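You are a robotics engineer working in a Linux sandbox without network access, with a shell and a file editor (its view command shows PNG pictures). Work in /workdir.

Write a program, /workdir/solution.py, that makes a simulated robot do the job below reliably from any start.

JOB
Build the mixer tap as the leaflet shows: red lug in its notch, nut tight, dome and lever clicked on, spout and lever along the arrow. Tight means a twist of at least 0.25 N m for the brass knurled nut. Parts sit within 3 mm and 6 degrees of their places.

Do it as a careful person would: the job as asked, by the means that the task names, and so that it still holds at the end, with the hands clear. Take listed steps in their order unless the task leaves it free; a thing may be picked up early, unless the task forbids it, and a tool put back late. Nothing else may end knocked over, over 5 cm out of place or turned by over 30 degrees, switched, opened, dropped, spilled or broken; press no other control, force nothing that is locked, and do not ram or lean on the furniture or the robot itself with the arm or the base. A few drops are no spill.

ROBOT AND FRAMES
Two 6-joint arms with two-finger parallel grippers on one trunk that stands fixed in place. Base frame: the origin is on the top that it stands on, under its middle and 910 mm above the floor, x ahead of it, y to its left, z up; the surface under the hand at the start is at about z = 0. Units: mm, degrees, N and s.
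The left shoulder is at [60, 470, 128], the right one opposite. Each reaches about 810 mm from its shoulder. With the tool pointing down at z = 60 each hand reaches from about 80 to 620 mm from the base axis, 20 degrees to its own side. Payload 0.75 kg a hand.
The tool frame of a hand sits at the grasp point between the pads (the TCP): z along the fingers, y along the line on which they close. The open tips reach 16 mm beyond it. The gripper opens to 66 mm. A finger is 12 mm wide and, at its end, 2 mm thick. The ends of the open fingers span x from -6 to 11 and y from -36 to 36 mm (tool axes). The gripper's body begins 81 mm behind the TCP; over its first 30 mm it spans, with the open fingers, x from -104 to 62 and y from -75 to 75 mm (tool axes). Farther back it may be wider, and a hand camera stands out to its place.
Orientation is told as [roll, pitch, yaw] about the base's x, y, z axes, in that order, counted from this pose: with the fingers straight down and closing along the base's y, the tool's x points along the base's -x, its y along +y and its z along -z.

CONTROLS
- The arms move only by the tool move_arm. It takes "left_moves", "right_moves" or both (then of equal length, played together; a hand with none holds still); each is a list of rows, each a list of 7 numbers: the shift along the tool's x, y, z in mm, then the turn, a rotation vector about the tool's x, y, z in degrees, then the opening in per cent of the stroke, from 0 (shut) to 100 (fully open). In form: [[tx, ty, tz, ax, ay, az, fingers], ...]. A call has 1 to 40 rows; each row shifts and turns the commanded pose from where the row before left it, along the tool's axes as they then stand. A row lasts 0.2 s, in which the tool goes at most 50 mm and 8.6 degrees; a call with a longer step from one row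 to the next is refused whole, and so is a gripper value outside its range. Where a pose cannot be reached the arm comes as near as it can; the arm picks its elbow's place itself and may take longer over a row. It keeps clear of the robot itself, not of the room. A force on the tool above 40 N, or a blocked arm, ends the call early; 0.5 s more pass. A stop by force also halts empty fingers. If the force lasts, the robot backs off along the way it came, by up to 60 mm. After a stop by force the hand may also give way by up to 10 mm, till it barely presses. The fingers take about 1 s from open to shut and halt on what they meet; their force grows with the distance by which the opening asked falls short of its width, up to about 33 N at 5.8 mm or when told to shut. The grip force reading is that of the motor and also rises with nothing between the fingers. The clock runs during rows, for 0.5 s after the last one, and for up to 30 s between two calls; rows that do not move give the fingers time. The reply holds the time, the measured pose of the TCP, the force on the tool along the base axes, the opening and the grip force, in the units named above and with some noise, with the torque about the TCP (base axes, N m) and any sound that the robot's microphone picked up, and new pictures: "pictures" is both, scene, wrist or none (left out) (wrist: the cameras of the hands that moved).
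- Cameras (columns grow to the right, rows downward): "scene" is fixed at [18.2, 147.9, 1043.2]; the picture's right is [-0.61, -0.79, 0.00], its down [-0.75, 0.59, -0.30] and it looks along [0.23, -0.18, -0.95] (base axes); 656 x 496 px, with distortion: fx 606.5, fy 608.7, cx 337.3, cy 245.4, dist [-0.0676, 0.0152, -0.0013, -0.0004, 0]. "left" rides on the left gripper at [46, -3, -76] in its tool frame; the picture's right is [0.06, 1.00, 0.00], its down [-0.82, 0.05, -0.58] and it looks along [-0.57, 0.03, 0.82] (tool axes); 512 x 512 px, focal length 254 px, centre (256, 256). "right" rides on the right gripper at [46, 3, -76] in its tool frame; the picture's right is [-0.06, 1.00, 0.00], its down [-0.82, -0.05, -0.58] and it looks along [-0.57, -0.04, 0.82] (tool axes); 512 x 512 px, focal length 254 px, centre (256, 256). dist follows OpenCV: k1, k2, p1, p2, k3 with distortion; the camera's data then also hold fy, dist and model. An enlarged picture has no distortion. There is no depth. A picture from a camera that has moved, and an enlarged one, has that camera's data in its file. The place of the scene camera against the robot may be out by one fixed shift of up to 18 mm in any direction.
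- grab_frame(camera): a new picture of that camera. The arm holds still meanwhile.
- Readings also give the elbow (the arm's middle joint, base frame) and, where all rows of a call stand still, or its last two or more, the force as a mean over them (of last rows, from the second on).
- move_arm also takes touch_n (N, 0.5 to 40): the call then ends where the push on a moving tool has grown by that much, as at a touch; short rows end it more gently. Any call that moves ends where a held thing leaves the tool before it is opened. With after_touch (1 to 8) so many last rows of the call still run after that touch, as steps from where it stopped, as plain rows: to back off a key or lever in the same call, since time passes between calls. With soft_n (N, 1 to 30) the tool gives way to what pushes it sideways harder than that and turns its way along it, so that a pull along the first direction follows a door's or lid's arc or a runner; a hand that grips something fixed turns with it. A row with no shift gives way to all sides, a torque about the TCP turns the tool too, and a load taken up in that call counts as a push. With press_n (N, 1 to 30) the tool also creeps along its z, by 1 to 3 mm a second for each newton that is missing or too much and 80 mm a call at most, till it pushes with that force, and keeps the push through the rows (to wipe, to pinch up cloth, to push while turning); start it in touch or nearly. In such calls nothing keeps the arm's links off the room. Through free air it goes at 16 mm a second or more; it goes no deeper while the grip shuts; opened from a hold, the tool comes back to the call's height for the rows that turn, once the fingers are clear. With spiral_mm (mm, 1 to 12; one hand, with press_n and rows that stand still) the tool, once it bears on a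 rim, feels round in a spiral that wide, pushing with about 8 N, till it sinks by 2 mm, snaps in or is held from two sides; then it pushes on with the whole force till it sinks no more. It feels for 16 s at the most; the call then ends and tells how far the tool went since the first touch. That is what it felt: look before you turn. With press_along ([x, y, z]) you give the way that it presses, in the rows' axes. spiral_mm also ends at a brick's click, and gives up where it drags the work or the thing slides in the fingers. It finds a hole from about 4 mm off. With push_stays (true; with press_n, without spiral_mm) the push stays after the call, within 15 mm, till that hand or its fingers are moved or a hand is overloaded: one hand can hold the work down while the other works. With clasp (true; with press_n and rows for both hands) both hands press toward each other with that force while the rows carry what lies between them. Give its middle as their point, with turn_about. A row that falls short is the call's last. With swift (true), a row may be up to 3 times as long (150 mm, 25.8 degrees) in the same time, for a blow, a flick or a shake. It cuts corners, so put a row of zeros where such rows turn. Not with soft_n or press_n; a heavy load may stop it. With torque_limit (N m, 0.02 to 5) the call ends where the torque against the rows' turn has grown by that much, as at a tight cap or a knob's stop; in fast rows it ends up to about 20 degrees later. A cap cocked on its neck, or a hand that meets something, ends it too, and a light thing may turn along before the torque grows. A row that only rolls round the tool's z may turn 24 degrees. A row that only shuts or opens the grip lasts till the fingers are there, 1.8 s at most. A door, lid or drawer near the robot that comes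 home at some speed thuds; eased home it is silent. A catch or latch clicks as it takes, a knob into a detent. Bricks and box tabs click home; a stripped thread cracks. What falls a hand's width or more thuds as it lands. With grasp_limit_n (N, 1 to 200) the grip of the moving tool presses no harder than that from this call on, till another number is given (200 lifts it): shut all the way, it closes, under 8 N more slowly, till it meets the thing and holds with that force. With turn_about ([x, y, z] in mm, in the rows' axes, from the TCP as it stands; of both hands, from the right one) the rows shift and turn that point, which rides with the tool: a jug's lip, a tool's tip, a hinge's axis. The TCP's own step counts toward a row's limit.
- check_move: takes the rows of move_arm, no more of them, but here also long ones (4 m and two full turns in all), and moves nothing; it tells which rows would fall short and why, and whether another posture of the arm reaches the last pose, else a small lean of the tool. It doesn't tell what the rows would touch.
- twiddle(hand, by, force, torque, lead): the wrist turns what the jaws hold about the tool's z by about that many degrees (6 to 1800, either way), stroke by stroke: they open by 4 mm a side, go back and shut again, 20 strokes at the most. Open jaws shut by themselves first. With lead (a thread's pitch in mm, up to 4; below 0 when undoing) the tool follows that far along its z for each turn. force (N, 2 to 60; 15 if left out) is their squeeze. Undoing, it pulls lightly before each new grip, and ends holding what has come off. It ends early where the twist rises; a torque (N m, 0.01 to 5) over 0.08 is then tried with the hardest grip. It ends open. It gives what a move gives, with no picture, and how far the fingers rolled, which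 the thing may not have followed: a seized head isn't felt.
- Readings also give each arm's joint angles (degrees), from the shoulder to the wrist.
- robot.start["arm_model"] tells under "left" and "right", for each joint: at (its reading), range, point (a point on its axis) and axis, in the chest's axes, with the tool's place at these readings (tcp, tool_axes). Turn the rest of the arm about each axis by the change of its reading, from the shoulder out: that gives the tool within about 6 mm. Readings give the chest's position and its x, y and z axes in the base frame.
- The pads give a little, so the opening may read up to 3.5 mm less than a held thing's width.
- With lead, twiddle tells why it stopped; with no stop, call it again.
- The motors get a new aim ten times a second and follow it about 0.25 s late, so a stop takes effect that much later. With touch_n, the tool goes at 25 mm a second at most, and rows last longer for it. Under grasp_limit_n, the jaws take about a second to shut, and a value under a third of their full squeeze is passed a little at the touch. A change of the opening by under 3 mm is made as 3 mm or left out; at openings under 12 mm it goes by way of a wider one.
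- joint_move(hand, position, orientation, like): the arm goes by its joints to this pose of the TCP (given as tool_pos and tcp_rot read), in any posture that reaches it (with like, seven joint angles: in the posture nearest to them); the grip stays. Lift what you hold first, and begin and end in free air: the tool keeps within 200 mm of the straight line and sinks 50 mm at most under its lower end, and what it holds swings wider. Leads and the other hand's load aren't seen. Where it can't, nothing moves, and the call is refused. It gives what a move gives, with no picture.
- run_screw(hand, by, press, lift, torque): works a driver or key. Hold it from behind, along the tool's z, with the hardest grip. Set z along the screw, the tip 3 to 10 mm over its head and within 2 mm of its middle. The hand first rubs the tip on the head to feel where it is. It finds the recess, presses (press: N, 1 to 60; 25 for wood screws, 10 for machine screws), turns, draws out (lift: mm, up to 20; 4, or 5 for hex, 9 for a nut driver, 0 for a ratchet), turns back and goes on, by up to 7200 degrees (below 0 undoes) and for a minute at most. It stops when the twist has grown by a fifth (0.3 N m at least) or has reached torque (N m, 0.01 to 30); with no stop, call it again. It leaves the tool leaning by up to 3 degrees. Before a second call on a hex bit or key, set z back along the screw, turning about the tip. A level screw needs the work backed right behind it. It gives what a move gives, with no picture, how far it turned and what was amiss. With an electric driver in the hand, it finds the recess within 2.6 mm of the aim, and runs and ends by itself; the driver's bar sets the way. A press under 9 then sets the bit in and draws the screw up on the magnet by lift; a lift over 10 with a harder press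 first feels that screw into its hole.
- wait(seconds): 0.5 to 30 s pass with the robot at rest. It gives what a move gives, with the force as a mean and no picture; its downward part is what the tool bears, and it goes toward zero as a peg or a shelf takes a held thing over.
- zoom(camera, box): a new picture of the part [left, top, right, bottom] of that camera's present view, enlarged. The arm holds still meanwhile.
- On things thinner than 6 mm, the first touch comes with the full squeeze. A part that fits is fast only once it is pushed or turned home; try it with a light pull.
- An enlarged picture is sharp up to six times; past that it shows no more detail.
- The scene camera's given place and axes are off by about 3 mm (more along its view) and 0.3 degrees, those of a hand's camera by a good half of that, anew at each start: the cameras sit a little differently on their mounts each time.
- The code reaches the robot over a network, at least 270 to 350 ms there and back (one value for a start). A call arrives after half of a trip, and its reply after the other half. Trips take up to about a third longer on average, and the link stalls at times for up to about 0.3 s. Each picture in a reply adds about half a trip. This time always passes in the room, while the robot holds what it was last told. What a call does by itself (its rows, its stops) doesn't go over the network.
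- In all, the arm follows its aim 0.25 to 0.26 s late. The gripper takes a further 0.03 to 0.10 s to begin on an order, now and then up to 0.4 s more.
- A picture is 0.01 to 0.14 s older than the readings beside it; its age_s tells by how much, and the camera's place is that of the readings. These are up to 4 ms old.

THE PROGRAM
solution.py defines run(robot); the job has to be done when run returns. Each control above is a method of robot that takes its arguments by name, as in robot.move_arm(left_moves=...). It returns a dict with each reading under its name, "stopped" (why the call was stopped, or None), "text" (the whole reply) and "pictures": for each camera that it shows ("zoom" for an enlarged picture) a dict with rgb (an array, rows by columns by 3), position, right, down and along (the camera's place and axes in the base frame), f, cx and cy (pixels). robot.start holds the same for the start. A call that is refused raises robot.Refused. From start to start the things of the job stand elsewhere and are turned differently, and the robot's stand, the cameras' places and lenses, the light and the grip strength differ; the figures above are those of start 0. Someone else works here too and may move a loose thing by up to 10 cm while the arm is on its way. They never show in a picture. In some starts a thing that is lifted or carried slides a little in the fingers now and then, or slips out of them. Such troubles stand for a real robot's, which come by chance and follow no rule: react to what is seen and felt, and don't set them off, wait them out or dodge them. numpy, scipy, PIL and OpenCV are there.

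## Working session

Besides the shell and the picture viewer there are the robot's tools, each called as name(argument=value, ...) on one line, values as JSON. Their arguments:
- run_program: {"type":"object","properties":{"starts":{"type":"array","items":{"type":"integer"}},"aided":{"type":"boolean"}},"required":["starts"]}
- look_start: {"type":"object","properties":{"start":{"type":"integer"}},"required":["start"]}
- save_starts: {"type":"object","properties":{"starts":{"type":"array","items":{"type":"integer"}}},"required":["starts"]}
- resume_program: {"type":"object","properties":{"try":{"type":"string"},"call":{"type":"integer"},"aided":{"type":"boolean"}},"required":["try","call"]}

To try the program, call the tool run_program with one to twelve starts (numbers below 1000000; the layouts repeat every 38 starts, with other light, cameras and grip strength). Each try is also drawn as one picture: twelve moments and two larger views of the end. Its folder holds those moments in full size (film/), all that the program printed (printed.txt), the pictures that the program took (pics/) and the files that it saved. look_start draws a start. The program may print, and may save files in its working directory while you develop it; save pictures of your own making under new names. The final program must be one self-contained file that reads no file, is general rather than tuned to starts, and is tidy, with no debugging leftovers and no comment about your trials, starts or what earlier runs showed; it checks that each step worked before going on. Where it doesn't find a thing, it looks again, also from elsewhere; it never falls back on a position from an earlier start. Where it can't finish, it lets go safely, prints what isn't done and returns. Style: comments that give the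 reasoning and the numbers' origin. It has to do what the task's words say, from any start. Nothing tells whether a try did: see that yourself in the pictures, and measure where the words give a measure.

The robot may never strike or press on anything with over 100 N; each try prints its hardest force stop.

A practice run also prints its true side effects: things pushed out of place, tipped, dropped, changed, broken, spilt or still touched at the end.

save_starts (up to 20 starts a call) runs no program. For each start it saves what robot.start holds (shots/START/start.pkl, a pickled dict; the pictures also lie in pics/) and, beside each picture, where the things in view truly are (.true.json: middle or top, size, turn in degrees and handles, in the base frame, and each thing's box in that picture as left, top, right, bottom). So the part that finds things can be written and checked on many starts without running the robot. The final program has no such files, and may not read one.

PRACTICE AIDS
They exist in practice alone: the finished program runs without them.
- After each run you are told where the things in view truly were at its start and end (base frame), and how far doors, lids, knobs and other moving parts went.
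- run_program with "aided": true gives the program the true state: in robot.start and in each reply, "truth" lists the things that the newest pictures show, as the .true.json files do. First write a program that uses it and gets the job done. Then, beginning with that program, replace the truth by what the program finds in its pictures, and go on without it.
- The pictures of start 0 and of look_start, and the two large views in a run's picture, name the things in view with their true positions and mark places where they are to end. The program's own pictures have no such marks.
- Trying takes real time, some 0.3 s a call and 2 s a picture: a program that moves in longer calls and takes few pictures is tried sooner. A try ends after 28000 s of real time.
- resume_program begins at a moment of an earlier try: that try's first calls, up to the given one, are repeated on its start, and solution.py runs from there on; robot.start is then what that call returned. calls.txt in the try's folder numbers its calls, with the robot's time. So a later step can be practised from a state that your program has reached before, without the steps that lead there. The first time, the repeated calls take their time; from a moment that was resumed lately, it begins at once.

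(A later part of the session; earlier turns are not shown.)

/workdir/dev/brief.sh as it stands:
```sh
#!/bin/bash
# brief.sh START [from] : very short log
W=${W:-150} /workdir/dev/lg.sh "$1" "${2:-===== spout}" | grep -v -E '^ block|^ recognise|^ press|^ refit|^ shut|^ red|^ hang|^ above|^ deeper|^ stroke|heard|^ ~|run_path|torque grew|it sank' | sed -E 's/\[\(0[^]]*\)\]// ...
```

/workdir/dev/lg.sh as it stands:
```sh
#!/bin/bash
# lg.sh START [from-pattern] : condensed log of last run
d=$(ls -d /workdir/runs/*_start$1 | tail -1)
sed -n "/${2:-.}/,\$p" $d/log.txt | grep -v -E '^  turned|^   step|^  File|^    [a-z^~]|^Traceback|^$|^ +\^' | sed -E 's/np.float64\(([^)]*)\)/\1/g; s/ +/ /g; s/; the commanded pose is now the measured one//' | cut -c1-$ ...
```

```bash
cd /workdir; ls runs | tail -3; wc -l solution.py; W=150 dev/lg.sh 76 '===== nut' | sed -n '1,/===== dome/p' | grep -v -E '^ block|^ refit|run_path' | cut -c1-150 | head -50; echo; W=150 dev/brief.sh 77 '===== cartridge' | head -24
```

```text
032_start79
032_start80
032_start81
2272 solution.py
===== nut 416.4 368.3
choose nut 1.19 ('left', 48.7, 'lean', 0, 'way', 0)
 shut nut t=428.6 gap=47.6 F=[ 0.6 -0.6 4. ] T=[-0.1 0.18 0.01]
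 above [ -0.23 -0.08 94.15 0.02 0.35 -105.12] t=451.9 gap=47.6 F=[-1.2 3.2 -1. ] T=[-0.06 0.03 -0.05]
 press 5 {} [ 0.74 -0.81 92.62 0.06 -0.61 -104.59] t=455.4 gap=47.3 F=[ 1.3 -4.6 6.4] T=[ 0.22 0.1 -0.02]
 !! t=467.3 gap=47.3 F=[-0.2 0.6 6.9] T=[ 0.11 0.04 -0.05] stopped in row 5 (left hand): it sank and bears again, or is held from two sides ['the left
 press 6 {'spiral_mm': np.int64(3)} [ 0. -0.53 87.64 0.24 -0.95 -105.26] t=467.3 gap=47.3 F=[-0.2 0.6 6.9] T=[ 0.11 0.04 -0.05]
 press 7 {} [ 0.05 -0.61 87.62 0.21 -1.29 -105.28] t=469.1 gap=47.3 F=[ 0.2 -0.9 7.6] T=[ 0.21 0.06 -0.03]
 !! t=486.2 gap=47.3 F=[-0.6 1.7 7.5] T=[0.2 0.06 0. ] None ['the left tool went since the first touch: [0.3, -0.2, -0.1]']
 press 6 {'spiral_mm': 2} [ 0.43 -0.86 87.45 -0.16 -1.97 -107.13] t=486.2 gap=47.3 F=[-0.6 1.7 7.5] T=[0.2 0.06 0. ]
 press 1 {} [ 0.43 -0.58 87.56 -0.14 -1.72 -107.31] t=488.6 gap=47.3 F=[-1.8 -0.6 0.5] T=[ 0.01 0.01 -0.02]
check nut 0.54 [(0.54, 855)] [ 0.28 0.38 87.67 1.71 9.79 -107.11]
choose nut 0.0 ('right', 48.7, 'lean', 0, 'way', 0)
 shut nut t=523.0 gap=47.3 F=[-0. -0.4 3.5] T=[ 0.01 0.03 -0.02]
 above [ -0.15 0.05 99.29 0.26 0.23 -104.9 ] t=541.7 gap=47.3 F=[0.1 0.3 0. ] T=[-0.1 0.05 0. ]
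 press 5 {} [ -0.14 0.16 91.46 0.06 -0.04 -104.73] t=545.2 gap=47.3 F=[-0.9 -0.8 4.9] T=[-0.2 0.11 0.02]
 !! t=553.2 gap=47.3 F=[-0.7 -1.4 6.7] T=[-0.14 0.16 0. ] stopped in row 5 (right hand): it sank and bears again, or is held from two sides ['the righ
 press 6 {'spiral_mm': np.int64(3)} [ -0.88 0.1 87.55 -0.34 -0.34 -105.14] t=553.2 gap=47.3 F=[-0.7 -1.4 6.7] T=[-0.14 0.16 0. ]
 press 7 {} [ -0.79 0.2 87.47 -0.21 -0.16 -105.26] t=555.1 gap=47.3 F=[0.7 1.6 6.8] T=[-0.14 0.15 -0.01]
 !! t=572.1 gap=47.3 F=[-1. -2.5 6.8] T=[-0.22 0.02 -0.05] None ['the right tool went since the first touch: [0.3, -0.1, -0.5]']
 press 6 {'spiral_mm': 2} [ -0.48 0.66 86.88 0.31 0.9 -105.52] t=572.1 gap=47.3 F=[-1. -2.5 6.8] T=[-0.22 0.02 -0.05]
 press 1 {} [ -0.5 0.63 86.84 0.04 0.53 -105.2 ] t=574.6 gap=47.3 F=[-0.9 -3.6 2.6] T=[-0.05 0.01 0.03]
check nut 0.64 [(0.64, 850)] [ 0.09 -0.78 86.58 -5.43 -6.04 -105.05]
choose nut 0.0 ('left', 48.7, 'lean', 0, 'way', 0)
 shut nut t=612.6 gap=47.3 F=[-0.7 3.7 0.3] T=[ 0.22 0.04 -0.01]
 above [ 0.3 0.17 96.93 -0.02 -0.15 -105.12] t=631.2 gap=47.3 F=[-0.3 -2.4 -1.6] T=[0.08 0.07 0.01]
 press 5 {} [ -0.22 -0.13 88.29 -0.08 -0.73 -105.24] t=634.5 gap=47.3 F=[ 1. -4.4 5.5] T=[ 0.19 0. -0.04]
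 !! t=651.5 gap=46.9 F=[0. 0.2 7.4] T=[-0.08 -0.09 0.04] None ['the left tool went since the first touch: [-0.1, 0.2, -0.7]']
 press 6 {'spiral_mm': 2} [ -0.41 0.09 87.56 -0.08 -1.63 -105.91] t=651.5 gap=46.9 F=[0. 0.2 7.4] T=[-0.08 -0.09 0.04]
 press 1 {} [ -0.55 0.18 87.57 -0.06 -1.52 -105.8 ] t=654.0 gap=46.9 F=[ 1. -4.7 1.7] T=[-0.16 -0.04 -0.01]
check nut 0.54 [(0.54, 861)] [ -0.16 0.38 87.95 1.89 6.56 -105.71]
choose nut 0.0 ('right', 48.7, 'lean', 0, 'way', 0)
 shut nut t=689.4 gap=46.9 F=[ 0. -1. 1.8] T=[-0.13 0.02 0. ]
 above [ 0.11 0.38 96.13 0.17 -0.42 -105.09] t=700.9 gap=46.9 F=[1.4 5.8 0.1] T=[-0.1 0.06 0. ]
 press 5 {} [ -0.97 -0.76 85.31 0.1 0.97 -104.85] t=704.2 gap=46.9 F=[0.9 3.7 2.9] T=[-0.36 -0.17 0.03]
 !! t=721.2 gap=46.2 F=[ 1.4 -2. 6.4] T=[ 0.19 0.35 -0.08] None ['the right tool went since the first touch: [-2.9, -3.0, -0.6]']
 press 6 {'spiral_mm': 2} [ -2.2 -4.44 84.88 1.45 1.24 -104.38] t=721.2 gap=46.2 F=[ 1.4 -2. 6.4] T=[ 0.19 0.35 -0.08]
 press 1 {} [ -2.3 -4.29 84.8 1.05 0.53 -104.44] t=723.6 gap=46.2 F=[ 1.4 -11.8 2.9] T=[0.27 0.33 0.08]
check nut 0.65 [(0.65, 860)] [ 0.21 -0.31 84.74 -0.01 0.17 -104.44]
stroke nut -300 353.16 ('left', 'lean', 0.0, 'arc', -300)
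 shut nut t=760.9 gap=46.2 F=[-0.3 1.6 2.5] T=[0.01 0.05 0. ]
 stroke -299 299 [ 0.68 -1.15 84.01 -0.22 0.27 61.41] t=791.9 gap=46.2 F=[ 0.1 4.6 -1.2] T=[-0.44 0.41 0.06]
 shut nut t=811.8 gap=46.2 F=[ 0.8 -3.6 1. ] T=[ 0.23 0.13 -0.06]
 stroke -300 598 [ 0.33 -0.76 83.09 -0.17 0.09 60.42] t=843.6 gap=46.2 F=[-0.1 2.4 0.3] T=[-0.46 0.32 0.07]
 shut nut t=861.0 gap=46.2 F=[ 0. -1.9 -0.7] T=[0.07 0.04 0. ]
 stroke -300 898 [-0.09 -1.75 82.67 -0.46 -0.05 60.12] t=891.2 gap=46.2 F=[-1.4 3.2 -1.6] T=[-0.43 0.33 0.1 ]
 shut nut t=908.5 gap=46.2 F=[-1.3 5.2 -0.5] T=[-0.28 -0.3 0.05]
 !! t=928.6 gap=46.2 F=[-0.5 2.1 -3.8] T=[-0.24 -0.13 -0.02] stopped in row 13 (left hand): the torque grew by the amount asked []
 stroke -176 1074 [ 0.52 -0.8 81.12 0.19 -0.44 -178.98] t=937.3 gap=46.2 F=[-1.2 -2.8 1.5] T=[-0.03 -0.01 0.54]
check nut 0.6 [(0.6, 838)] [ -0.02 0.13 80.7 -1.48 0.35 -178.98]

===== cartridge 353.5 291.6
choose cartridge 0.38 ('right', 35.2, 'lean', 8, 'way', 0)
TROUBLE Missing('cartridge')
inspect cartridge 0.15 0.16 435 mid [196. -58. 36.] tilt 97 yaw -178
inspect cartridge 0.17 0.17 455 mid [ 410. -200. 78.] tilt 87 yaw -179
inspect cartridge 0.58 0.61 789 mid [194. -29. 38.] tilt 1 yaw 93
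choose cartridge 1.26 ('left', 35.2, 'lean', 10, 'way', 0)
check cartridge 0.56  [-0.2 0.39 64.33 -0.49 -0.13 1.26]
===== nut 510.5 438.8
choose nut 0.85 ('left', 48.7, 'lean', 16, 'way', 0)
 !! t=578.0 gap=46.8 F=[-2.6 0.1 6.9] T=[-0.04 0.24 0.04] None ['the left tool went since the first touch: [1.1, 0.7, -0.5]']
check nut 0.56  [ -0.51 0.98 87.94 12.08 -1.74 117.28]
choose nut 0.14 ('right', 48.7, 'lean', 8, 'way', 0)
 !! t=617.1 gap=0.0 F=[-1.3 -2.7 -2.5] T=[ 0.09 -0.06 -0.03] stopped in row 7 (right hand): the held thing left the tool []
TROUBLE Trouble('stopped in row 7 (right hand): the held thing left the tool')
check nut 0.61  [ -0.03 0.72 84.92 0.14 0.25 117.49]
stroke nut -300 344.29 ('right', 'lean', 10.0, 'arc', -300)
check nut 0.66  [ -0.24 0.33 80.43 -0.1 -0.34 164.84]
===== dome 599.2 848.8
choose dome 0.16 ('right', 55.2, 'lean', 8, 'way', 0)
 click 10 [ -0.45 -0.13 65.52 0.04 0.05 -150.38] t=896.0 gap=53.7 F=[-2.2 -2.9 9. ] T=[-0.09 0.09 -0.01]
 click 14 [ -0.1 0.15 65.34 0.42 0.44 -150.42] t=898.0 gap=53.7 F=[-2.9 -4.6 13.9] T=[-0.25 0.13 -0.01]
 click 18 [ 0.22 0.5 65.17 1.27 1.12 -150.51] t=900.1 gap=53.7 F=[-3.2 -6.1 16.8] T=[-0.25 0.16 0.03]
 click 22 [ 0.66 1.56 61.6 1.65 1.51 -150.48] t=902.1 gap=53.7 F=[-3.8 -7.7 20. ] T=[-0.2 0.2 0.07]
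```

```bash
cd /workdir; ls; ls dev src; wc -l src/*.py solution.py; cat dev/build.sh dev/hooks.py dev/sum.sh
```

```text
__pycache__
dev
pics
runs
shots
solution.py
src
start0
v
dev:
absent.py
absent2.py
base.py
blockfits.pkl
brief.sh
build.sh
chaos.py
clicks.py
close1.py
close2.py
close3.py
close4.py
closeposes.pkl
det0.py
det1.py
det2.py
det3.py
det4.py
det5.py
det6.py
det7.py
det8.py
det9.py
dv.py
ed.py
err2.py
errmodel.py
ev1.py
geom.py
hooks.py
insp1.py
lay.py
leaf.py
leaf2.py
lg.sh
mem.py
mont.py
nudge.py
ortho.py
par.sh
peek.py
plan.py
plan2.py
plan3.py
plan4.py
post1.py
probe2.py
probe3.py
rim.py
rim2.py
seat.py
seat2.py
showp.py
spoutonly.py
sum.sh
sv.py
t_close.py
t_common.py
t_fric.py
t_probe.py
t_settle.py
t_survey.py
t_x1.py
tab.py
tips.py

src:
a_geo.py
b_shape.py
c_fit.py
d_arm.py
e_parts.py
f_calib.py
g_room.py
h_grasp.py
i_search.py
j_bench.py
k_job.py
    91 src/a_geo.py
   190 src/b_shape.py
   163 src/c_fit.py
   277 src/d_arm.py
    51 src/e_parts.py
    53 src/f_calib.py
   105 src/g_room.py
   222 src/h_grasp.py
   169 src/i_search.py
   250 src/j_bench.py
   665 src/k_job.py
  2272 solution.py
  4508 total
#!/bin/bash
# usage: build.sh [extra files] -> solution.py (development build, with hooks)
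cd /workdir; (for f in src/[a-y]_*.py dev/hooks.py "$@"; do cat $f; echo; done) > solution.py; python3 -m py_compile solution.py
import pickle,os,time,traceback
np.set_printoptions(precision=2,suppress=True,linewidth=190)
LOG=open('log.txt','w')
def log(*a): print(*[round(float(x),2) if isinstance(x,(float,np.floating)) else x for x in a],file=LOG,flush=True)
NAMES={'tap body block':'block','tap cartridge':'cartridge','swivel spout':'spout','brass knurled nut':'nut','chrome dome cover':'dome','tap lever':'lever','tap leaflet':'leaflet','tap parts board':'board'}
def truth(r): return {NAMES.get(t['name'],t['name']):t for t in r.get('truth',[])}
def tab(view): return {'rgb':view.rgb,'f':view.f,'cx':view.centre[0],'cy':view.centre[1],'pose':view.pose,'free':np.packbits(view.free)}
PICS=open('pics.pkl','wb')
def keep(tag,v,items): pickle.dump((tag,tab(v),[(n,p) for n,p in items]),PICS);PICS.flush()
def extra(r): return [l for l in r['text'].split('\n') if l and not any(l.startswith(k) for k in('time_s','stops so','stopped in','left_','right_','chest','left joints','right joints'))]
def txt(h):
    r=h.reply
    return f"t={r['time_s']} gap={h.gap} F={h.force.round(1)} T={h.torque}"
def heard(h):
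    if h.reply['stopped'] or extra(h.reply): log('    !!',txt(h),h.reply['stopped'],extra(h.reply))
def guess(name,t):
    c=np.array(t['centre']);P=frame(c)@turn(Z,t['yaw'])
    if name=='block': return [frame((*c[:2],BLOCK_TOP))@turn(Z,t['yaw'])@shift(-60)]
    if name=='leaflet': return [frame((*c[:2],0))@turn(Z,t['yaw']+90)@shift(-96.5)]
    off={'cartridge':(0,1.5,-33),'nut':(0,0,-14),'dome':(0,0,-27),'lever':(-38,0,-19),'spout':(-86,0,-58)}[name]
    if t['tilt']>60: return [P@turn(X,a)@shift(*off) for a in(90,-90)]
    return [P@shift(*off)]
def dump(V,B):
    pickle.dump(([dict(tab(v),tag='survey',hand=v.hand.name,q=v.q,raw=v.pose) for v in V],B,{}),open('survey2.pkl','wb'))
#!/bin/bash
# sum.sh STARTS : only what was unusual in each run
for s in "$@"; do echo -n "#$s: "; W=110 /workdir/dev/lg.sh $s '===== spout' | grep -E '^TROUBLE|^inspect|^nudge|aside|^check' | awk '/^check/{ok=($3>=0.36); n[$2]++; if(ok) next} {print} END{printf "checks"; for(k in n) printf " %s:%d",substr(k,1,3),n[k]; print ""}' | sed -E "s/\[\(0[^]]*\)\]//; s/[(),'\"]//g; s/cartridge/car/; s/inspect/I/; s/choose/C/; s/tilt /t/; s/yaw /y/; s/ mid//; s/lean //; s/\. / /g; s/TROUBLE (Trouble)?/T:/; s/stopped in row [0-9]+ //; s/the held thing left the tool.*/SLIP/" | tr '\n' '|'; echo; done
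```

```bash
cd /workdir; cat src/k_job.py
```

```text
# ---------------------------------------------------------------------------------------------
# The job
# ---------------------------------------------------------------------------------------------
# The leaflet's order, and the heights of each part's origin over the block's top: clear of all
# that is on the tap (the arm sags by 7 mm under the spout), meeting the rim that it has to pass, resting loosely, and home.
Seat = namedtuple("Seat", "clear meets rests home")
SEATS = {"spout": Seat(100, 93, 11, 9), "cartridge": Seat(93, 93, 64.6, 64.6),
         "nut": Seat(130.6, 93, 85.9, 81.2), "dome": Seat(130.6, 109, 65.5, 63.5),
         "lever": Seat(130.6, 130.6, 121.5, 120)}
CLICKING = ("spout", "dome", "lever")
HEADED = ("spout", "cartridge", "lever")  # these end in line with the block; the others are round
PITCH = 1.5
TIGHT = 0.5  # N m: twice what is asked, as the reading carries up to 0.2 of the joints' friction
TAP_TOP = [(x, y, z) for x in (-40, 40) for y in (-40, 40) for z in (0, 110)]


class Job(Bench):
    """Builds the tap. Each step is chosen from what was last seen, so that a slip or a thing that
    has been moved only means looking again."""

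    def __init__(self, robot):
        super().__init__(robot)
        self.fast = set()  # the parts that have clicked, and the nut once it is tight
        self.set_aside = set()  # the parts that have been moved to a better pose
        self.tries = 0  # steps spent on the present part
        self.last_seen = None  # where the part in hand was when it went missing
        self.by_tips = False  # whether a grip has just failed to click the part on
        self.attempt = None  # the hand and its pose with which the present step took its part
        self.play = 3.0  # degrees that the spout may be off the arrow; more after each correction

    def on_axis(self, z, angle=0.0):
        return self.poses["block"] @ shift(z=z) @ turn(Z, angle)

    def held(self, hand):
        """The held part's pose in the block's axes."""
        return inv(self.poses["block"]) @ hand.pose @ hand.hold

    def press(self, hand, newtons, rows, **options):
        hand.press(-self.poses["block"][:3, 2], newtons, rows, **options)
        log('  press', newtons, options, untwist(self.held(hand)), txt(hand))  #DBG
        self.check_grip(hand)

    # -- looking --------------------------------------------------------------------------------
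    def refit(self, hand, name, pose, mm, degrees):
        """A part's pose from one picture, with the hand staying where it is."""
        points = carry(pose, skin_of(SHAPES[name][:1]) if name == "spout" else SKINS[name])
        if name == "spout":
            points = np.vstack([points, carry(pose @ TUBE, [(0, 0, 45)])])
        view = hand.look(points, 4 + mm)
        others = placed(self.tap(name), self.poses["block"])
        starts = [(1, 0), (3, 0)] + [(2, angle) for angle in (-30, -15, 15, 30) if name == "lever"]
        fits = [fit_shape(SHAPES[name], [view], pose @ turn(Z, angle), doubt(mm * k, degrees * k, frame(GRIPS[name][1] * Z)),
                          reach=4 * k, others=others, guesses=60 * k) for k, angle in starts]
        fit = max(fits, key=lambda fit: fit.score + 0.08 * (fit is fits[0]))  # the expected pose is favoured
        log(' refit', name, fit.score, round(fit.seen), fits.index(fit), untwist(inv(pose) @ fit.pose)); keep('refit ' + name, view, [(name, fit.pose)])  #DBG
        # Of the spout a hand on its tube sees little, but the opening already tells that it is there.
        if fit.score < (0.21 if hand.load == "spout" else FOUND):
            raise Missing(name)
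        return fit.pose

    def refit_hold(self, hand):
        self.check_grip(hand)
        pose = self.refit(hand, hand.load, hand.pose @ hand.hold, 2, 3)
        hand.hold = inv(hand.pose) @ pose

    def refit_block(self, views, others, but=None, glimpse=False):
        """The arm's errors change a little with its posture, so the block is fitted anew in the
        posture in which it is worked on. A mere glimpse of it cannot tell that it is gone."""
        block = self.poses["block"]
        for wider in (1, 6):
            cov = doubt(1, 0.5, inv(block) @ views[0].pose) + doubt(
                (1.5 * wider, 1.5 * wider, 0.5), (0.2, 0.2, 0.6 * wider))
            fit = fit_shape(self.tap(but), views, block, cov, reach=4.5 * wider, others=others,
                            guesses=40 * wider, slack=0.12 * len(views) ** 1.5)
            if fit.score > FOUND or glimpse:
                break
        log(' block', fit.score, round(fit.seen), wider, 'top moved', carry(inv(block) @ fit.pose, [0, 0, 93]) - [0, 0, 93], rotvec(inv(block) @ fit.pose))  #DBG
        [keep('block', view, [('block', fit.pose)] + [(n, fit.pose @ s) for n, s in self.seated.items() if n != but]) for view in views]  #DBG
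        if fit.score > 0.2:
            self.set_block(fit.pose)
        elif not glimpse:
            raise Missing("block")

    def check(self, name):
        """Measures how a part sits on the tap."""
        believed = self.seated[name]
        long = name in ("spout", "lever")  # these are seen with their surroundings, in case they have swung
        points = [radius * heading(a) + z * Z for a in range(0, 360, 45)
                  for radius, z in ((45, 0), (85 if long else 45, believed[2, 3] + 65))]
        views = self.close_views(carry(self.poses["block"], points), 215, ["block", *self.seated], 30)
        self.refit_block(views, placed(SHAPES[name], self.poses[name]), name)
        others = placed(self.tap(name), self.poses["block"])

        def best(starts):
            return max((fit_shape(SHAPES[name], views, start, doubt((1.5, 1.5, 4), (2.5, 2.5, 4)), reach=6,
                                  others=others, guesses=60, slack=0.3) for start in starts), key=lambda fit: fit.merit)

        heights = np.arange(SEATS[name].home, max(believed[2, 3], SEATS[name].home) + (45 if name == "spout" else 12), 8)
        fit = best([self.poses[name]] + [self.on_axis(z, yaw(believed)) for z in heights])
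        if long and fit.weakest < 0.35:
            fit = best(fit.pose @ turn(Z, angle) for angle in range(0, 360, 6))
            fit = best([fit.pose] + [self.on_axis(z, yaw(inv(self.poses["block"]) @ fit.pose)) for z in heights])
        if name == "cartridge":
            start, red = lug_turned(views, fit.pose, others)
            log('  red', red, yaw(inv(fit.pose) @ start))  #DBG
            if red > 0.15:
                fit = fit_shape(SHAPES[name], views, start, doubt(1, (1, 1, 3)), reach=3, others=others, slack=0.3)
        log('check', name, fit.score, fit.parts, untwist(inv(self.poses["block"]) @ fit.pose)); [keep('check ' + name, view, [(name, fit.pose)]) for view in views]  #DBG
        # The spout's ring has the dome's outline, so the dome must show better than the nut under it.
        under = name == "dome" and fit_shape(SHAPES["nut"], views, self.poses["nut"], doubt(1.5, 1.5), reach=3,
                                             others=placed(SHAPES["block"], self.poses["block"]), slack=0.3).score
        if fit.score < max(0.25, under):
            raise Missing(name)
        self.note(name, fit.pose)
        if name not in self.seated or self.seated[name][2, 3] > SEATS[name].home + 6:
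            self.fast.discard(name)

    def note(self, name, pose):
        """Takes down a part's pose, and whether that is on the tap."""
        self.poses[name] = pose
        seat = inv(self.poses["block"]) @ pose
        self.seated.pop(name, None)
        if np.hypot(*seat[:2, 3]) < 25 and tilt(seat) < 40:
            self.seated[name] = seat

    def engaged(self, name, seat):
        """Whether a part at this pose in the block's axes needs no more than pushing or turning."""
        low = SEATS[name].meets - 4 if name == "spout" else SEATS[name].rests + 3.5
        in_line = name not in ("cartridge", "lever") or abs(yaw(seat)) < 12
        # A nut that hangs on the cartridge's collar is cocked by 6 degrees or more.
        level = tilt(seat) < (3 + self.tries / 2 if name == "nut" else 14)
        return seat[2, 3] < low and np.hypot(*seat[:2, 3]) < 5 and level and in_line

    def is_home(self, name):
        """Heights in pictures are good to 1 or 2 mm only, so the click and the twist decide. The
        cartridge stands 7 mm higher while its lug is on the rim."""
        seat = self.seated.get(name)
        if seat is None or name in HEADED and abs(yaw(seat)) > (self.play if name == "spout" else 5.5):
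            return False
        return seat[2, 3] < SEATS[name].home + 3.5 if name == "cartridge" else name in self.fast

    # -- taking and leaving ---------------------------------------------------------------------
    def check_grip(self, hand):
        # The pads give, so the opening reads up to 3.5 mm less than the width.
        if not max(hand.grasp.width - 6, 1) < hand.gap < hand.grasp.width + 5:
            raise Missing(hand.load)

    def take(self, hand, name, grasp):
        """Closes the fingers on the part, after a last look from just short of it."""
        hand.opening = grasp.opening
        tool = self.poses[name] @ grasp.tool
        self.attempt = hand, tool
        self.go(hand, tool @ shift(z=-45))
        self.note(name, self.refit(hand, name, self.poses[name], 2, 1.5))
        hand.settle(self.poses[name] @ grasp.tool @ shift(z=-35), 1.5)
        if hand.line(self.poses[name] @ grasp.tool, 8, touch_n=22):
            raise Trouble(f"the fingers meet something short of the {name}")
        self.shut(hand, name, grasp)

    def shut(self, hand, name, grasp):
        hand.settle(self.poses[name] @ grasp.tool, 1.2)
        hand.grip(0 if grasp.width < grasp.opening else grasp.opening)
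        log(' shut', name, txt(hand))  #DBG
        hand.load, hand.grasp, hand.hold = name, grasp, inv(hand.pose) @ self.poses[name]
        self.check_grip(hand)

    def release(self, hand, sink=0.0):
        """Lets go of the part and draws the fingers back. They first sink by so many mm where the
        part would otherwise stay lying on one of them."""
        self.note(hand.load, shift(z=-sink) @ hand.pose @ hand.hold)
        hand.load = None
        hand.grip(STROKE if sink else hand.grasp.opening)
        if sink:
            hand.line(shift(z=-sink) @ hand.pose, 5)
        self.back_off(hand, 80 if sink else 45)

    def back_off(self, hand, mm=45):
        for away in (hand.pose @ shift(z=-mm), hand.pose @ shift(z=-45), shift(z=40) @ hand.pose):
            if straight(hand.links, hand.joints, away, 8, 3) is not None:
                hand.line(away, 8)
                break

    def set_down(self, hand, pose):
        """Stands the held part at a pose on the top, the board or the block."""
        self.go(hand, shift(z=28) @ pose @ inv(hand.hold))
        hand.settle(shift(z=7) @ pose @ inv(hand.hold), 2.0)
        for _ in range(6):
            height = hand.pose[2, 3]
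            hand.press(-Z, 2, 6)
            if height - hand.pose[2, 3] < 1.5:
                break
        self.release(hand)

    def nudge(self, name):
        """Slides a part that cannot be taken where it lies. It weighs 3 N at the most, so a push
        well over the joints' friction means that it is stuck."""
        if not self.inspect(name, [self.poses[name]]):
            return
        hand, first, last = choose_nudge(self.room, name)
        hand.opening = 0.0
        hand.barred.append(first)  # should this not help, another push is chosen next
        self.go(hand, first @ shift(z=-45))
        hand.settle(first @ shift(z=-35), 2.0)
        if not hand.line(first, 8, touch_n=10):
            hand.settle(first, 2.0)
            hand.line(last, 4, touch_n=10)
            went = (hand.pose - first)[:3, 3] * [1, 1, 0]
            self.note(name, frame(went - 10 * unit(went)) @ self.poses[name])
            hand.line(frame(-8 * unit(went)) @ hand.pose, 4)
        self.back_off(hand, 90)  # to where the gripper's body was: there the fingers can open
        hand.grip(STROKE)

    # -- bringing a part to the tap -------------------------------------------------------------
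    def swivel_room(self):
        """The headings of the spout, in steps of 15 degrees, from which it swivels to the arrow
        without striking anything. They may pass 180 degrees, where the long way round is free."""
        solids = self.room.solids(["block", "spout"])
        free = [0]
        for step in (15, -15):
            for angle in range(step, 22 * step, step):
                if min(clear_of(solids, carry(self.on_axis(z, angle), SKINS["spout"])).min()
                       for z in (9, 100)) < 28:
                    break
                free.append(angle)
        return free

    def ways_home(self, name):
        """A part may go on at another heading than its last one, and be taken afresh there."""
        seat = SEATS[name]
        angles = {"spout": self.swivel_room, "lever": lambda: [0]}.get(name, lambda: range(-180, 180, 15))()
        return [Way(3 + abs(angle) / 90 if angle and name in HEADED else 0,
                    [self.on_axis(z, angle) for z in (seat.clear + 12, max(seat.home, 28))]) for angle in angles]

    def ways_aside(self, name):
        """Where no grasp serves both here and on the tap, the part is first set down in a better
        pose: upright, or lying where a slanted hand can take it. An overturned one is laid on its
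        side. The lever's blade bars the way from there, so it is leant on its rim, and let fall
        upright: its centre of gravity is 15 mm high and 22 mm from that rim, which allows 55 degrees."""
        pose, block = self.poses[name], self.poses["block"]
        stances = [(0, UPRIGHT)] if name != "spout" else []  # it does not stand without its rest
        if tilt(pose) > 125:
            stances = [(8, SIDE @ turn(Z, angle)) for angle in (45, 135)]
        elif tilt(pose) > 55 and name == "lever":
            stances = [(0, turn(X, angle)) for angle in (35, -35)]
        elif tilt(pose) > 55 or name == "spout":
            stances += [(8, frame_zx((0, 0, 0), pose[:3, 2] * [1, 1, 0], pose[:3, 0]))]
        if name == "lever":
            stances += [(25, frame(axes=pose[:3, :3]))]  # as a last resort, out of a corner as it lies
        # The top is known to be there only between the part and the block, and a little beside.
        # The board may lie on it; the last millimetres are felt.
        middle = middle_of(name, pose) * [1, 1, 0] + BOARD_TOP * Z
        places = [(0, frame(middle))] + [
            (1 + far / 150, frame(middle + far * heading(bearing(block[:3, 3] - middle) + angle)))
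            for far in (90, 180) for angle in range(-80, 81, 40)]
        places += [(0, block @ shift(x, y)) for x in (75, 135) for y in (54, -54) if name in ("cartridge", "nut", "dome")]
        solids = self.room.solids([name, "block"]) + placed(SHAPES["block"][1:], block)
        reaches = [Reach(self.room, hand, [name]) for hand in self.hands]
< truncated lines 258-355 >
...       self.press(hand, 3, 5, spiral_mm=6)
            if height() > 85:
                return False
        for z in (74, 62):
            if self.held(hand)[2, 3] > z + 4:
                hand.line(self.on_axis(z, angle) @ inv(hand.hold), 5)
                if height() > z + 8:
                    break
        return self.held(hand)[2, 3] < 80

    def sink(self, hand, angle):
        """Lowers the held part with a light push, and gives whether it rests. Where it is held
        up, it feels round for the opening, or turns to and fro for the notch or the stem's square."""
        name, seat = hand.load, SEATS[hand.load]
        rests = seat.rests + 7 * (name == "cartridge" and abs(angle) > 1)  # the lug lies on the rim

        def above():
            return self.held(hand)[2, 3] - rests

        if self.held(hand)[2, 3] > seat.meets:
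            hand.line(self.on_axis(seat.meets - 3, angle) @ inv(hand.hold), 4)
        stalls = 0
        while stalls < 3:
            before = above()
            # A push of 5 N lowers the hand by about 3 mm a row.
            self.press(hand, 5 + 2 * stalls, int(np.clip(before / 3 + 4, 5, 20)))
            stalled = before - above() < 1
            if above() < (4.5 if stalled else 2.5):  # the readings' heights are good to 3 mm
                return True
            stalls += stalled
            if stalled and (name == "cartridge" and above() < 11 or name == "lever" and stalls == 2):
                for turned in (4 * stalls, -8 * stalls, 4 * stalls):
                    self.press(hand, 3, 3 * abs(turned) // 4 + 2, turned=turned)
                    if name == "cartridge" and abs(hand.torque[2]) > 0.3:
                        # The notch holds the lug, with some 4 degrees of play to either side.
                        self.press(hand, 3, 6, turned=-6 * np.sign(turned))
                        return True
            elif stalled:
                self.press(hand, 6, 5, spiral_mm=2 + stalls)
        return above() < 4.5

    # -- making it fast -------------------------------------------------------------------------
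    def click(self, hand, snaps):
        """Pushes the part harder and harder until one more snap has been heard. The pads slide
        down chrome from about 20 N on; then the fingertips on its top get their turn."""
        name, start, hardest = hand.load, self.held(hand), 0.0
        tips = hand.grasp.width == hand.grasp.opening
        down = hand.links.tool(hand.q)[:3, :3].T @ -self.poses["block"][:3, 2]
        for newtons in range(10, 66, 4):
            if hand.snaps > snaps or self.held(hand)[2, 3] < start[2, 3] - 7:  # a click takes 2 mm
                break
            if newtons <= 30:
                self.press(hand, newtons, 6)
            # Beyond what press_n gives, the command is led deeper, up to the robot's stop at 40 N.
            elif hand.move([np.r_[1.5 * down, 0, 0, 0]] + [np.zeros(6)] * 3):
                hardest = 40
                break
            hardest = max(hardest, hand.force[2])
            log('  click', newtons, untwist(self.held(hand)), txt(hand))  #DBG
        # What bears all that the robot can push has clicked before, or stands too high in the next look.
        if hand.snaps > snaps or tips and hardest > 34:
            self.fast.add(name)
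        self.by_tips = name not in self.fast and not tips
        if self.held(hand)[2, 3] < SEATS[name].home - 3:
            hand.hold = inv(hand.pose) @ self.on_axis(SEATS[name].home, yaw(start))

    def push_top(self, name):
        """Clicks a part on with the fingertips."""
        self.by_tips = False
        hand, grasp, _ = choose_stroke(self.room, name, tip_grasps(name), self.poses[name], 0)
        snaps = hand.snaps
        self.take(hand, name, grasp)
        del self.seated[name]
        self.press(hand, 6, 8)
        hand.hold = inv(hand.pose) @ self.poses[name]
        self.click(hand, snaps)
        self.press(hand, 1, 8)
        self.release(hand)

    def arc(self, hand, tool, degrees, lead=0.0, step=7.0):
        """Joint angles that carry this pose of the tool round the tap's axis."""
        block, path = self.poses["block"], [hand.joints]
        for angle in np.linspace(0, degrees, int(abs(degrees) / step) + 2)[1:]:
            about = block @ shift(z=lead * angle / 360) @ turn(Z, angle) @ inv(block)
            path.append(hand.links.solve(about @ tool, path[-1]))
            if hand.links.margin(path[-1]) < 0:
                raise Trouble("a turn is out of reach")
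        return path[1:]

    def push_home(self, name):
        """Takes a part that sits on the tap, swivels it if it is the spout, and clicks it on."""
        angle = yaw(self.seated[name])
        fast = name in self.fast
        degrees = -angle if fast else 0.0
        if name == "spout":
            free = self.swivel_room()
            degrees = -min((angle, angle - 360 * np.sign(angle)), key=lambda a: abs(a) + 10 * max(
                a - max(free), min(free) - a, 0))
        covered = name == "spout" and len(self.seated) > 1
        options = swivel_grasps() if covered else [grasp for grasp in grasps(name) if grasp.cost < 3]
        hand, grasp, arc = choose_stroke(self.room, name, options, self.on_axis(SEATS[name].home, angle), degrees)
        snaps = hand.snaps
        self.take(hand, name, grasp)
        angle = yaw(self.seated.pop(name))
        if fast:
            self.swivel_down(hand, angle + arc)
        else:
            # Above its seals the spout turns freely; on them it would drag the block along.
            z = max(self.held(hand)[2, 3], 25)
            hand.settle(self.on_axis(z, angle) @ inv(hand.hold), 2.0, hand.hold[:3, 3])
            if name == "spout":
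                hand.follow(self.arc(hand, self.on_axis(z, angle) @ inv(hand.hold), arc, step=3), spin=4, drag=0)
                hand.settle(self.on_axis(z, angle + arc) @ inv(hand.hold), 1.0, hand.hold[:3, 3])
            if not self.sink(hand, angle + arc):
                raise Trouble(f"the {name} does not go down")
            if arc == degrees:
                self.click(hand, snaps)
        self.press(hand, 1, 8)
        self.release(hand)

    def swivel_down(self, hand, angle):
        """Turns a part that has clicked on to this heading. That takes some 0.4 N m, nearly as
        much as turns the block, so the hand presses the block down meanwhile."""
        self.play = min(self.play + 0.5, 5.0)
        for _ in range(8):
            miss = np.clip(wrap(yaw(self.held(hand)) - angle), -20, 20)
            if abs(miss) < 0.6:
                break
            self.press(hand, 10, 5 + int(abs(miss)), turned=miss, about=self.poses["block"][:3, 3])

    def screw(self):
        """Runs the nut down in strokes, clockwise, and tightens it. Before each new grip the nut is
        seen afresh, so that the fingers close round it and do not drag the block."""
        self.note("nut", self.poses["block"] @ shift(*self.seated["nut"][:3, 3]))
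        options = [grasp for grasp in grasps("nut") if grasp.cost < 3]
        hand, grasp, arc = choose_stroke(self.room, "nut", options, self.poses["nut"], -300)
        self.take(hand, "nut", grasp)
        turned = 0.0
        while True:
            self.seated.pop("nut")
            start = self.held(hand)
            tool = self.on_axis(start[2, 3]) @ grasp.tool
            went = self.stroke(hand, tool, arc)
            turned -= went
            log(' stroke', round(went), round(turned), untwist(self.held(hand)), txt(hand))  #DBG
            # From its first thread to its seat the nut takes three turns.
            if "nut" in self.fast or turned > 5 * 360:
                break
            z = self.held(hand)[2, 3]
            hand.load = None
            hand.grip(STROKE)
            hand.follow(self.arc(hand, self.on_axis(z, went) @ grasp.tool, -went))
            seen = inv(self.poses["block"]) @ self.refit(hand, "nut", self.on_axis(z), 2, 1)
            self.set_block(self.poses["block"] @ shift(*seen[:2, 3]))
            self.note("nut", self.on_axis(seen[2, 3]))
            self.shut(hand, "nut", grasp)
        self.release(hand)

    def stroke(self, hand, tool, arc):
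        """One stroke of the nut, slow enough that the stop on torque comes within 0.5 N m. Gives
        how far it went."""
        def resistance():
            return hand.torque @ self.poses["block"][:3, 2]

        went, first = 0.0, yaw(self.held(hand))
        while went > arc + 2:
            block = self.poses["block"]
            here = block @ shift(z=PITCH * went / 360) @ turn(Z, went) @ inv(block) @ tool
            part = max(arc - went, -75)
            stopped = hand.follow(self.arc(hand, here, part, PITCH, 2.4), drag=0, torque_limit=0.2)
            self.check_grip(hand)
            went += wrap(yaw(self.held(hand)) - first - went)
            log('  turned', round(went, 1), stopped, resistance(), untwist(self.held(hand))[:3], txt(hand))  #DBG
            if stopped or resistance() > 0.25:
                # The wrist gives a degree for 0.14 N m. If it is the seat, the hand stays behind.
                before = yaw(self.held(hand))
                for _ in range(14):
                    if resistance() > TIGHT:
                        self.fast.add("nut")
                        return went
                    if wrap(before - yaw(self.held(hand))) > 5:
                        break
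                    hand.follow(self.arc(hand, hand.pose, -1.0))
                    log('   step', round(wrap(yaw(self.held(hand)) - first), 2), resistance(), txt(hand))  #DBG
                went += wrap(yaw(self.held(hand)) - first - went)
            if part > -75 and not stopped:
                break
        return went

    # -- the whole ------------------------------------------------------------------------------
    def advance(self, name):
        """One step toward having this part home, and a look at what came of it."""
        self.attempt = None
        if name not in self.poses:
            return self.find(name)
        if name not in self.seated or not self.engaged(name, self.seated[name]):
            self.mount(name)
        elif self.by_tips and (name != "spout" or abs(yaw(self.seated[name])) < self.play):
            self.push_top(name)
        elif name == "nut":
            self.screw()
        elif name == "cartridge":
            self.mount(name)
        else:
            self.push_home(name)
        self.look_at(name)

    def find(self, name):
        """Finds a part that has been moved or has fallen: near its last place, on the tap, all over."""
        if self.last_seen is None or not self.search_near(name, self.last_seen):
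            self.troubles += 1
            self.note(name, self.on_axis(SEATS[name].rests))
            self.look_at(name)
            if name not in self.poses:
                self.search_all(name)
        self.note(name, self.poses[name])

    def look_at(self, name):
        """Looks where the part is believed to be, and forgets that place if it is not there."""
        if name in self.poses:
            self.last_seen = middle_of(name, self.poses[name])
        if name in self.seated:
            try:
                self.check(name)
            except Missing as missing:
                if missing.args[0] == "block":
                    raise
                del self.poses[name], self.seated[name]
                self.fast.discard(name)
        elif name in self.poses:
            self.inspect(name, [self.poses[name]])

    def let_go(self):
        """Frees the hands after a trouble. A part that is still held stays on the tap if it is
        well on, and otherwise goes back to where it was taken."""
        for hand in self.hands:
            name = hand.load
            if name:
                pose, seat = hand.pose @ hand.hold, self.held(hand)
                over_tap = np.hypot(*seat[:2, 3]) < 8
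                moved = pose[:3, 3] - self.poses[name][:3, 3]
                if hand.gap < max(hand.grasp.width - 12, 1):  # it has slipped out, and lies somewhere below
                    hand.load, self.last_seen = None, middle_of(name, pose)
                    if over_tap:
                        self.note(name, pose)
                    elif np.linalg.norm(moved) > 45:
                        del self.poses[name]
                elif over_tap and seat[2, 3] < SEATS[name].meets - 6 or np.linalg.norm(moved) < 8:
                    hand.press(-Z, 1, 8)
                    self.release(hand)
                    continue
                else:
                    hand.rise(20)
                    self.set_down(hand, self.poses[name])
                    continue
            if not self.parked(hand):
                hand.grip(max(hand.opening, hand.gap + 10) if hand.opening < STROKE - 10 else STROKE)
                self.back_off(hand)

    def build(self, name):
        trouble, self.troubles, self.by_tips, self.last_seen = None, 0, False, None
        for hand in self.hands:
            hand.barred.clear()
        for self.tries in range(30):
            try:
                if trouble:
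                    log('TROUBLE', repr(trouble))  #DBG
                    self.let_go()
                    self.recover(name, trouble)
                    trouble = None
                if self.is_home(name):
                    return
                self.advance(name)
            except (Trouble, self.robot.Refused) as error:
                log(traceback.format_exc(limit=-3))  #DBG
                trouble = error
        raise Lost(f"the {name} is not home")

    def recover(self, name, trouble):
        """Bars the grasp that has failed, and looks again at whatever may have changed."""
        self.troubles += 1
        if self.attempt:
            self.attempt[0].barred.append(self.attempt[1])
        if isinstance(trouble, Missing) and trouble.args[0] == "block":
            self.find_block(min(self.hands, key=self.parked))
            self.refit_block(self.close_views(carry(self.poses["block"], TAP_TOP), 260, ["block", *self.seated]), [])
        self.look_at(name)

    def run(self):
        self.map_room(self.calibrate())
        for name in SEATS:
            log('=====', name, self.hands[0].reply['time_s'], self.hands[1].reply['time_s'])  #DBG
            self.build(name)
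        # The work above it may have swivelled the spout.
        self.check("spout")
        self.build("spout")


def run(robot):
    job = Job(robot)
    try:
        job.run()
        print("The tap is built.")
    except (Trouble, Lost, robot.Refused) as error:
        log(traceback.format_exc())  #DBG
        print(f"Stopped: {error}. Not done: {', '.join(name for name in SEATS if not job.is_home(name))}.")
    for step in (job.let_go, *(lambda hand=hand: job.park(hand) for hand in job.hands)):
        try:
            step()
        except (Trouble, robot.Refused) as error:
            print(f"The hands may not be clear: {error}.")
```

```bash
cd /workdir; sed -n 255,360p src/k_job.py
```

```text
        places += [(0, block @ shift(x, y)) for x in (75, 135) for y in (54, -54) if name in ("cartridge", "nut", "dome")]
        solids = self.room.solids([name, "block"]) + placed(SHAPES["block"][1:], block)
        reaches = [Reach(self.room, hand, [name]) for hand in self.hands]
        ways = []
        for (cost, stance), (far, place), angle in itertools.product(stances, places, range(-180, 180, 15)):
            end = place @ turn(Z, angle) @ resting(name, stance, 0)
            points, change = carry(end, SKINS[name]), untwist(inv(pose) @ end)
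            on_block = place[2, 3] > 30
            if (np.linalg.norm(change[:3]) < 80 and np.linalg.norm(change[3:]) < 40 or on_block and cost
                    or clear_of(solids, points).min() < 8
                    or not on_block and clear_of(placed(SHAPES["block"][:1], block), points + 30 * Z).min() < 20):
                continue
            if cost and name not in ("spout", "lever"):  # it has to be taken again, slanting from its top
                cost += min(reach.cost([end @ across(GRIPS[name][1], bearing(end[2, :2]) + side, lean)])
                            for reach in reaches for side, lean in ((0, 45), (180, -45)))
            if cost < np.inf:
                ways.append(Way(cost + far, [shift(z=28) @ end, end]))
        return sorted(ways, key=lambda way: way.cost)

    def mount(self, name):
        """Takes the part and puts it onto the tap, or at least into a better pose."""
        cost, choice = choose_grasp(self.room, name, self.ways_home(name), False)
        aside = False
        if cost > 12:  # hand and arm would be cramped
            other_cost, other = choose_grasp(self.room, name, self.ways_aside(name), True)
            if other is not None and (choice is None or other_cost < cost + 3 and name not in self.set_aside):
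                choice, aside = other, True
        if choice is None:
            return self.nudge(name)
        hand, grasp, way = choice
        self.take(hand, name, grasp)
        was_on = self.seated.pop(name, None)
        hand.rise(30 if was_on is None else max(SEATS[name].clear + 10 - was_on[2, 3], 15))
        self.refit_hold(hand)
        if aside:
            self.set_aside.add(name)
            return self.set_down(hand, way.poses[-1])
        angle = yaw(inv(self.poses["block"]) @ way.poses[-1])
        by_tube = name == "spout" and grasp.width < 30
        snaps = hand.snaps
        for _ in range(3):
            self.hover(hand, angle, by_tube)
            if self.hang(hand, angle) if by_tube else self.sink(hand, angle):
                break
            hand.rise(max(SEATS[name].clear + 12 - self.held(hand)[2, 3], 10))
        else:
            hand.barred.append(hand.pose)  # another grasp or heading is chosen next
            raise Trouble(f"the {name} does not go down")
        if by_tube:
            # The spout stays cocked where it is let go, or slides down; the fingers allow for both.
            return self.release(hand, sink=max(self.held(hand)[2, 3] - 30, 0.5))
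        if name == "nut":  # its flange may bear on the cartridge's collar, 2 mm short of the thread
            self.press(hand, 6, 5, spiral_mm=2)
        if name in CLICKING and grasp.cost < 1.5 and (name == "dome" or abs(angle) < 1):
            self.click(hand, snaps)
        self.press(hand, 1, 8)
        self.release(hand)

    def hover(self, hand, angle, by_tube):
        """Brings the held part over the tap, sees both in the same posture, and lines them up. With
        a grip on the spout's tube a finger hides most of the tap, which is then first seen from a
        way back."""
        seat = SEATS[hand.load]

        def aim(z):
            return self.on_axis(z, angle) @ inv(hand.hold)

        def see_block(glimpse):
            view = hand.look(carry(self.poses["block"], TAP_TOP), 5)
            self.refit_block([view], placed(SHAPES[hand.load], hand.pose @ hand.hold), glimpse=glimpse)

        if by_tube:
            above, reach = aim(seat.clear + 20), Reach(self.room, hand)
            spots = [shift(*above[:2, :3] @ (x, 0, z)) @ above
                     for x, z in ((-110, -70), (-76, -68), (-110, -20), (-40, -100), (-50, -45))]
            for spot in [spot for spot in spots if reach.cost([spot], hand.gap) < 12][:1]:
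                self.go(hand, spot)
                see_block(False)
        self.go(hand, aim(seat.clear + 12))
        for _ in range(3):
            self.refit_hold(hand)
            see_block(by_tube)
            off = np.hypot(*self.held(hand)[:2, 3])
            hand.settle(aim(seat.clear + 7), 1.2, hand.hold[:3, 3])
            if off < 6:
                break
        hand.settle(aim(seat.meets + 3), 0.8, hand.hold[:3, 3])
        log(' above', untwist(self.held(hand)), txt(hand))  #DBG

    def hang(self, hand, angle):
        """Slips the spout's ring over the body, and gives whether it is well on. A grip on the tube
        bears little, so it pushes only to feel for the opening; looks tell if the ring goes along."""
        def height():
            self.refit_hold(hand)
            log(' hang', untwist(self.held(hand)), txt(hand))  #DBG
            return self.held(hand)[2, 3]

        hand.line(self.on_axis(90, angle) @ inv(hand.hold), 4)
        self.press(hand, 3, 5)
        if height() > 85:
            self.press(hand, 3, 5, spiral_mm=6)
            if height() > 85:
                return False
        for z in (74, 62):
            if self.held(hand)[2, 3] > z + 4:
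                hand.line(self.on_axis(z, angle) @ inv(hand.hold), 5)
```

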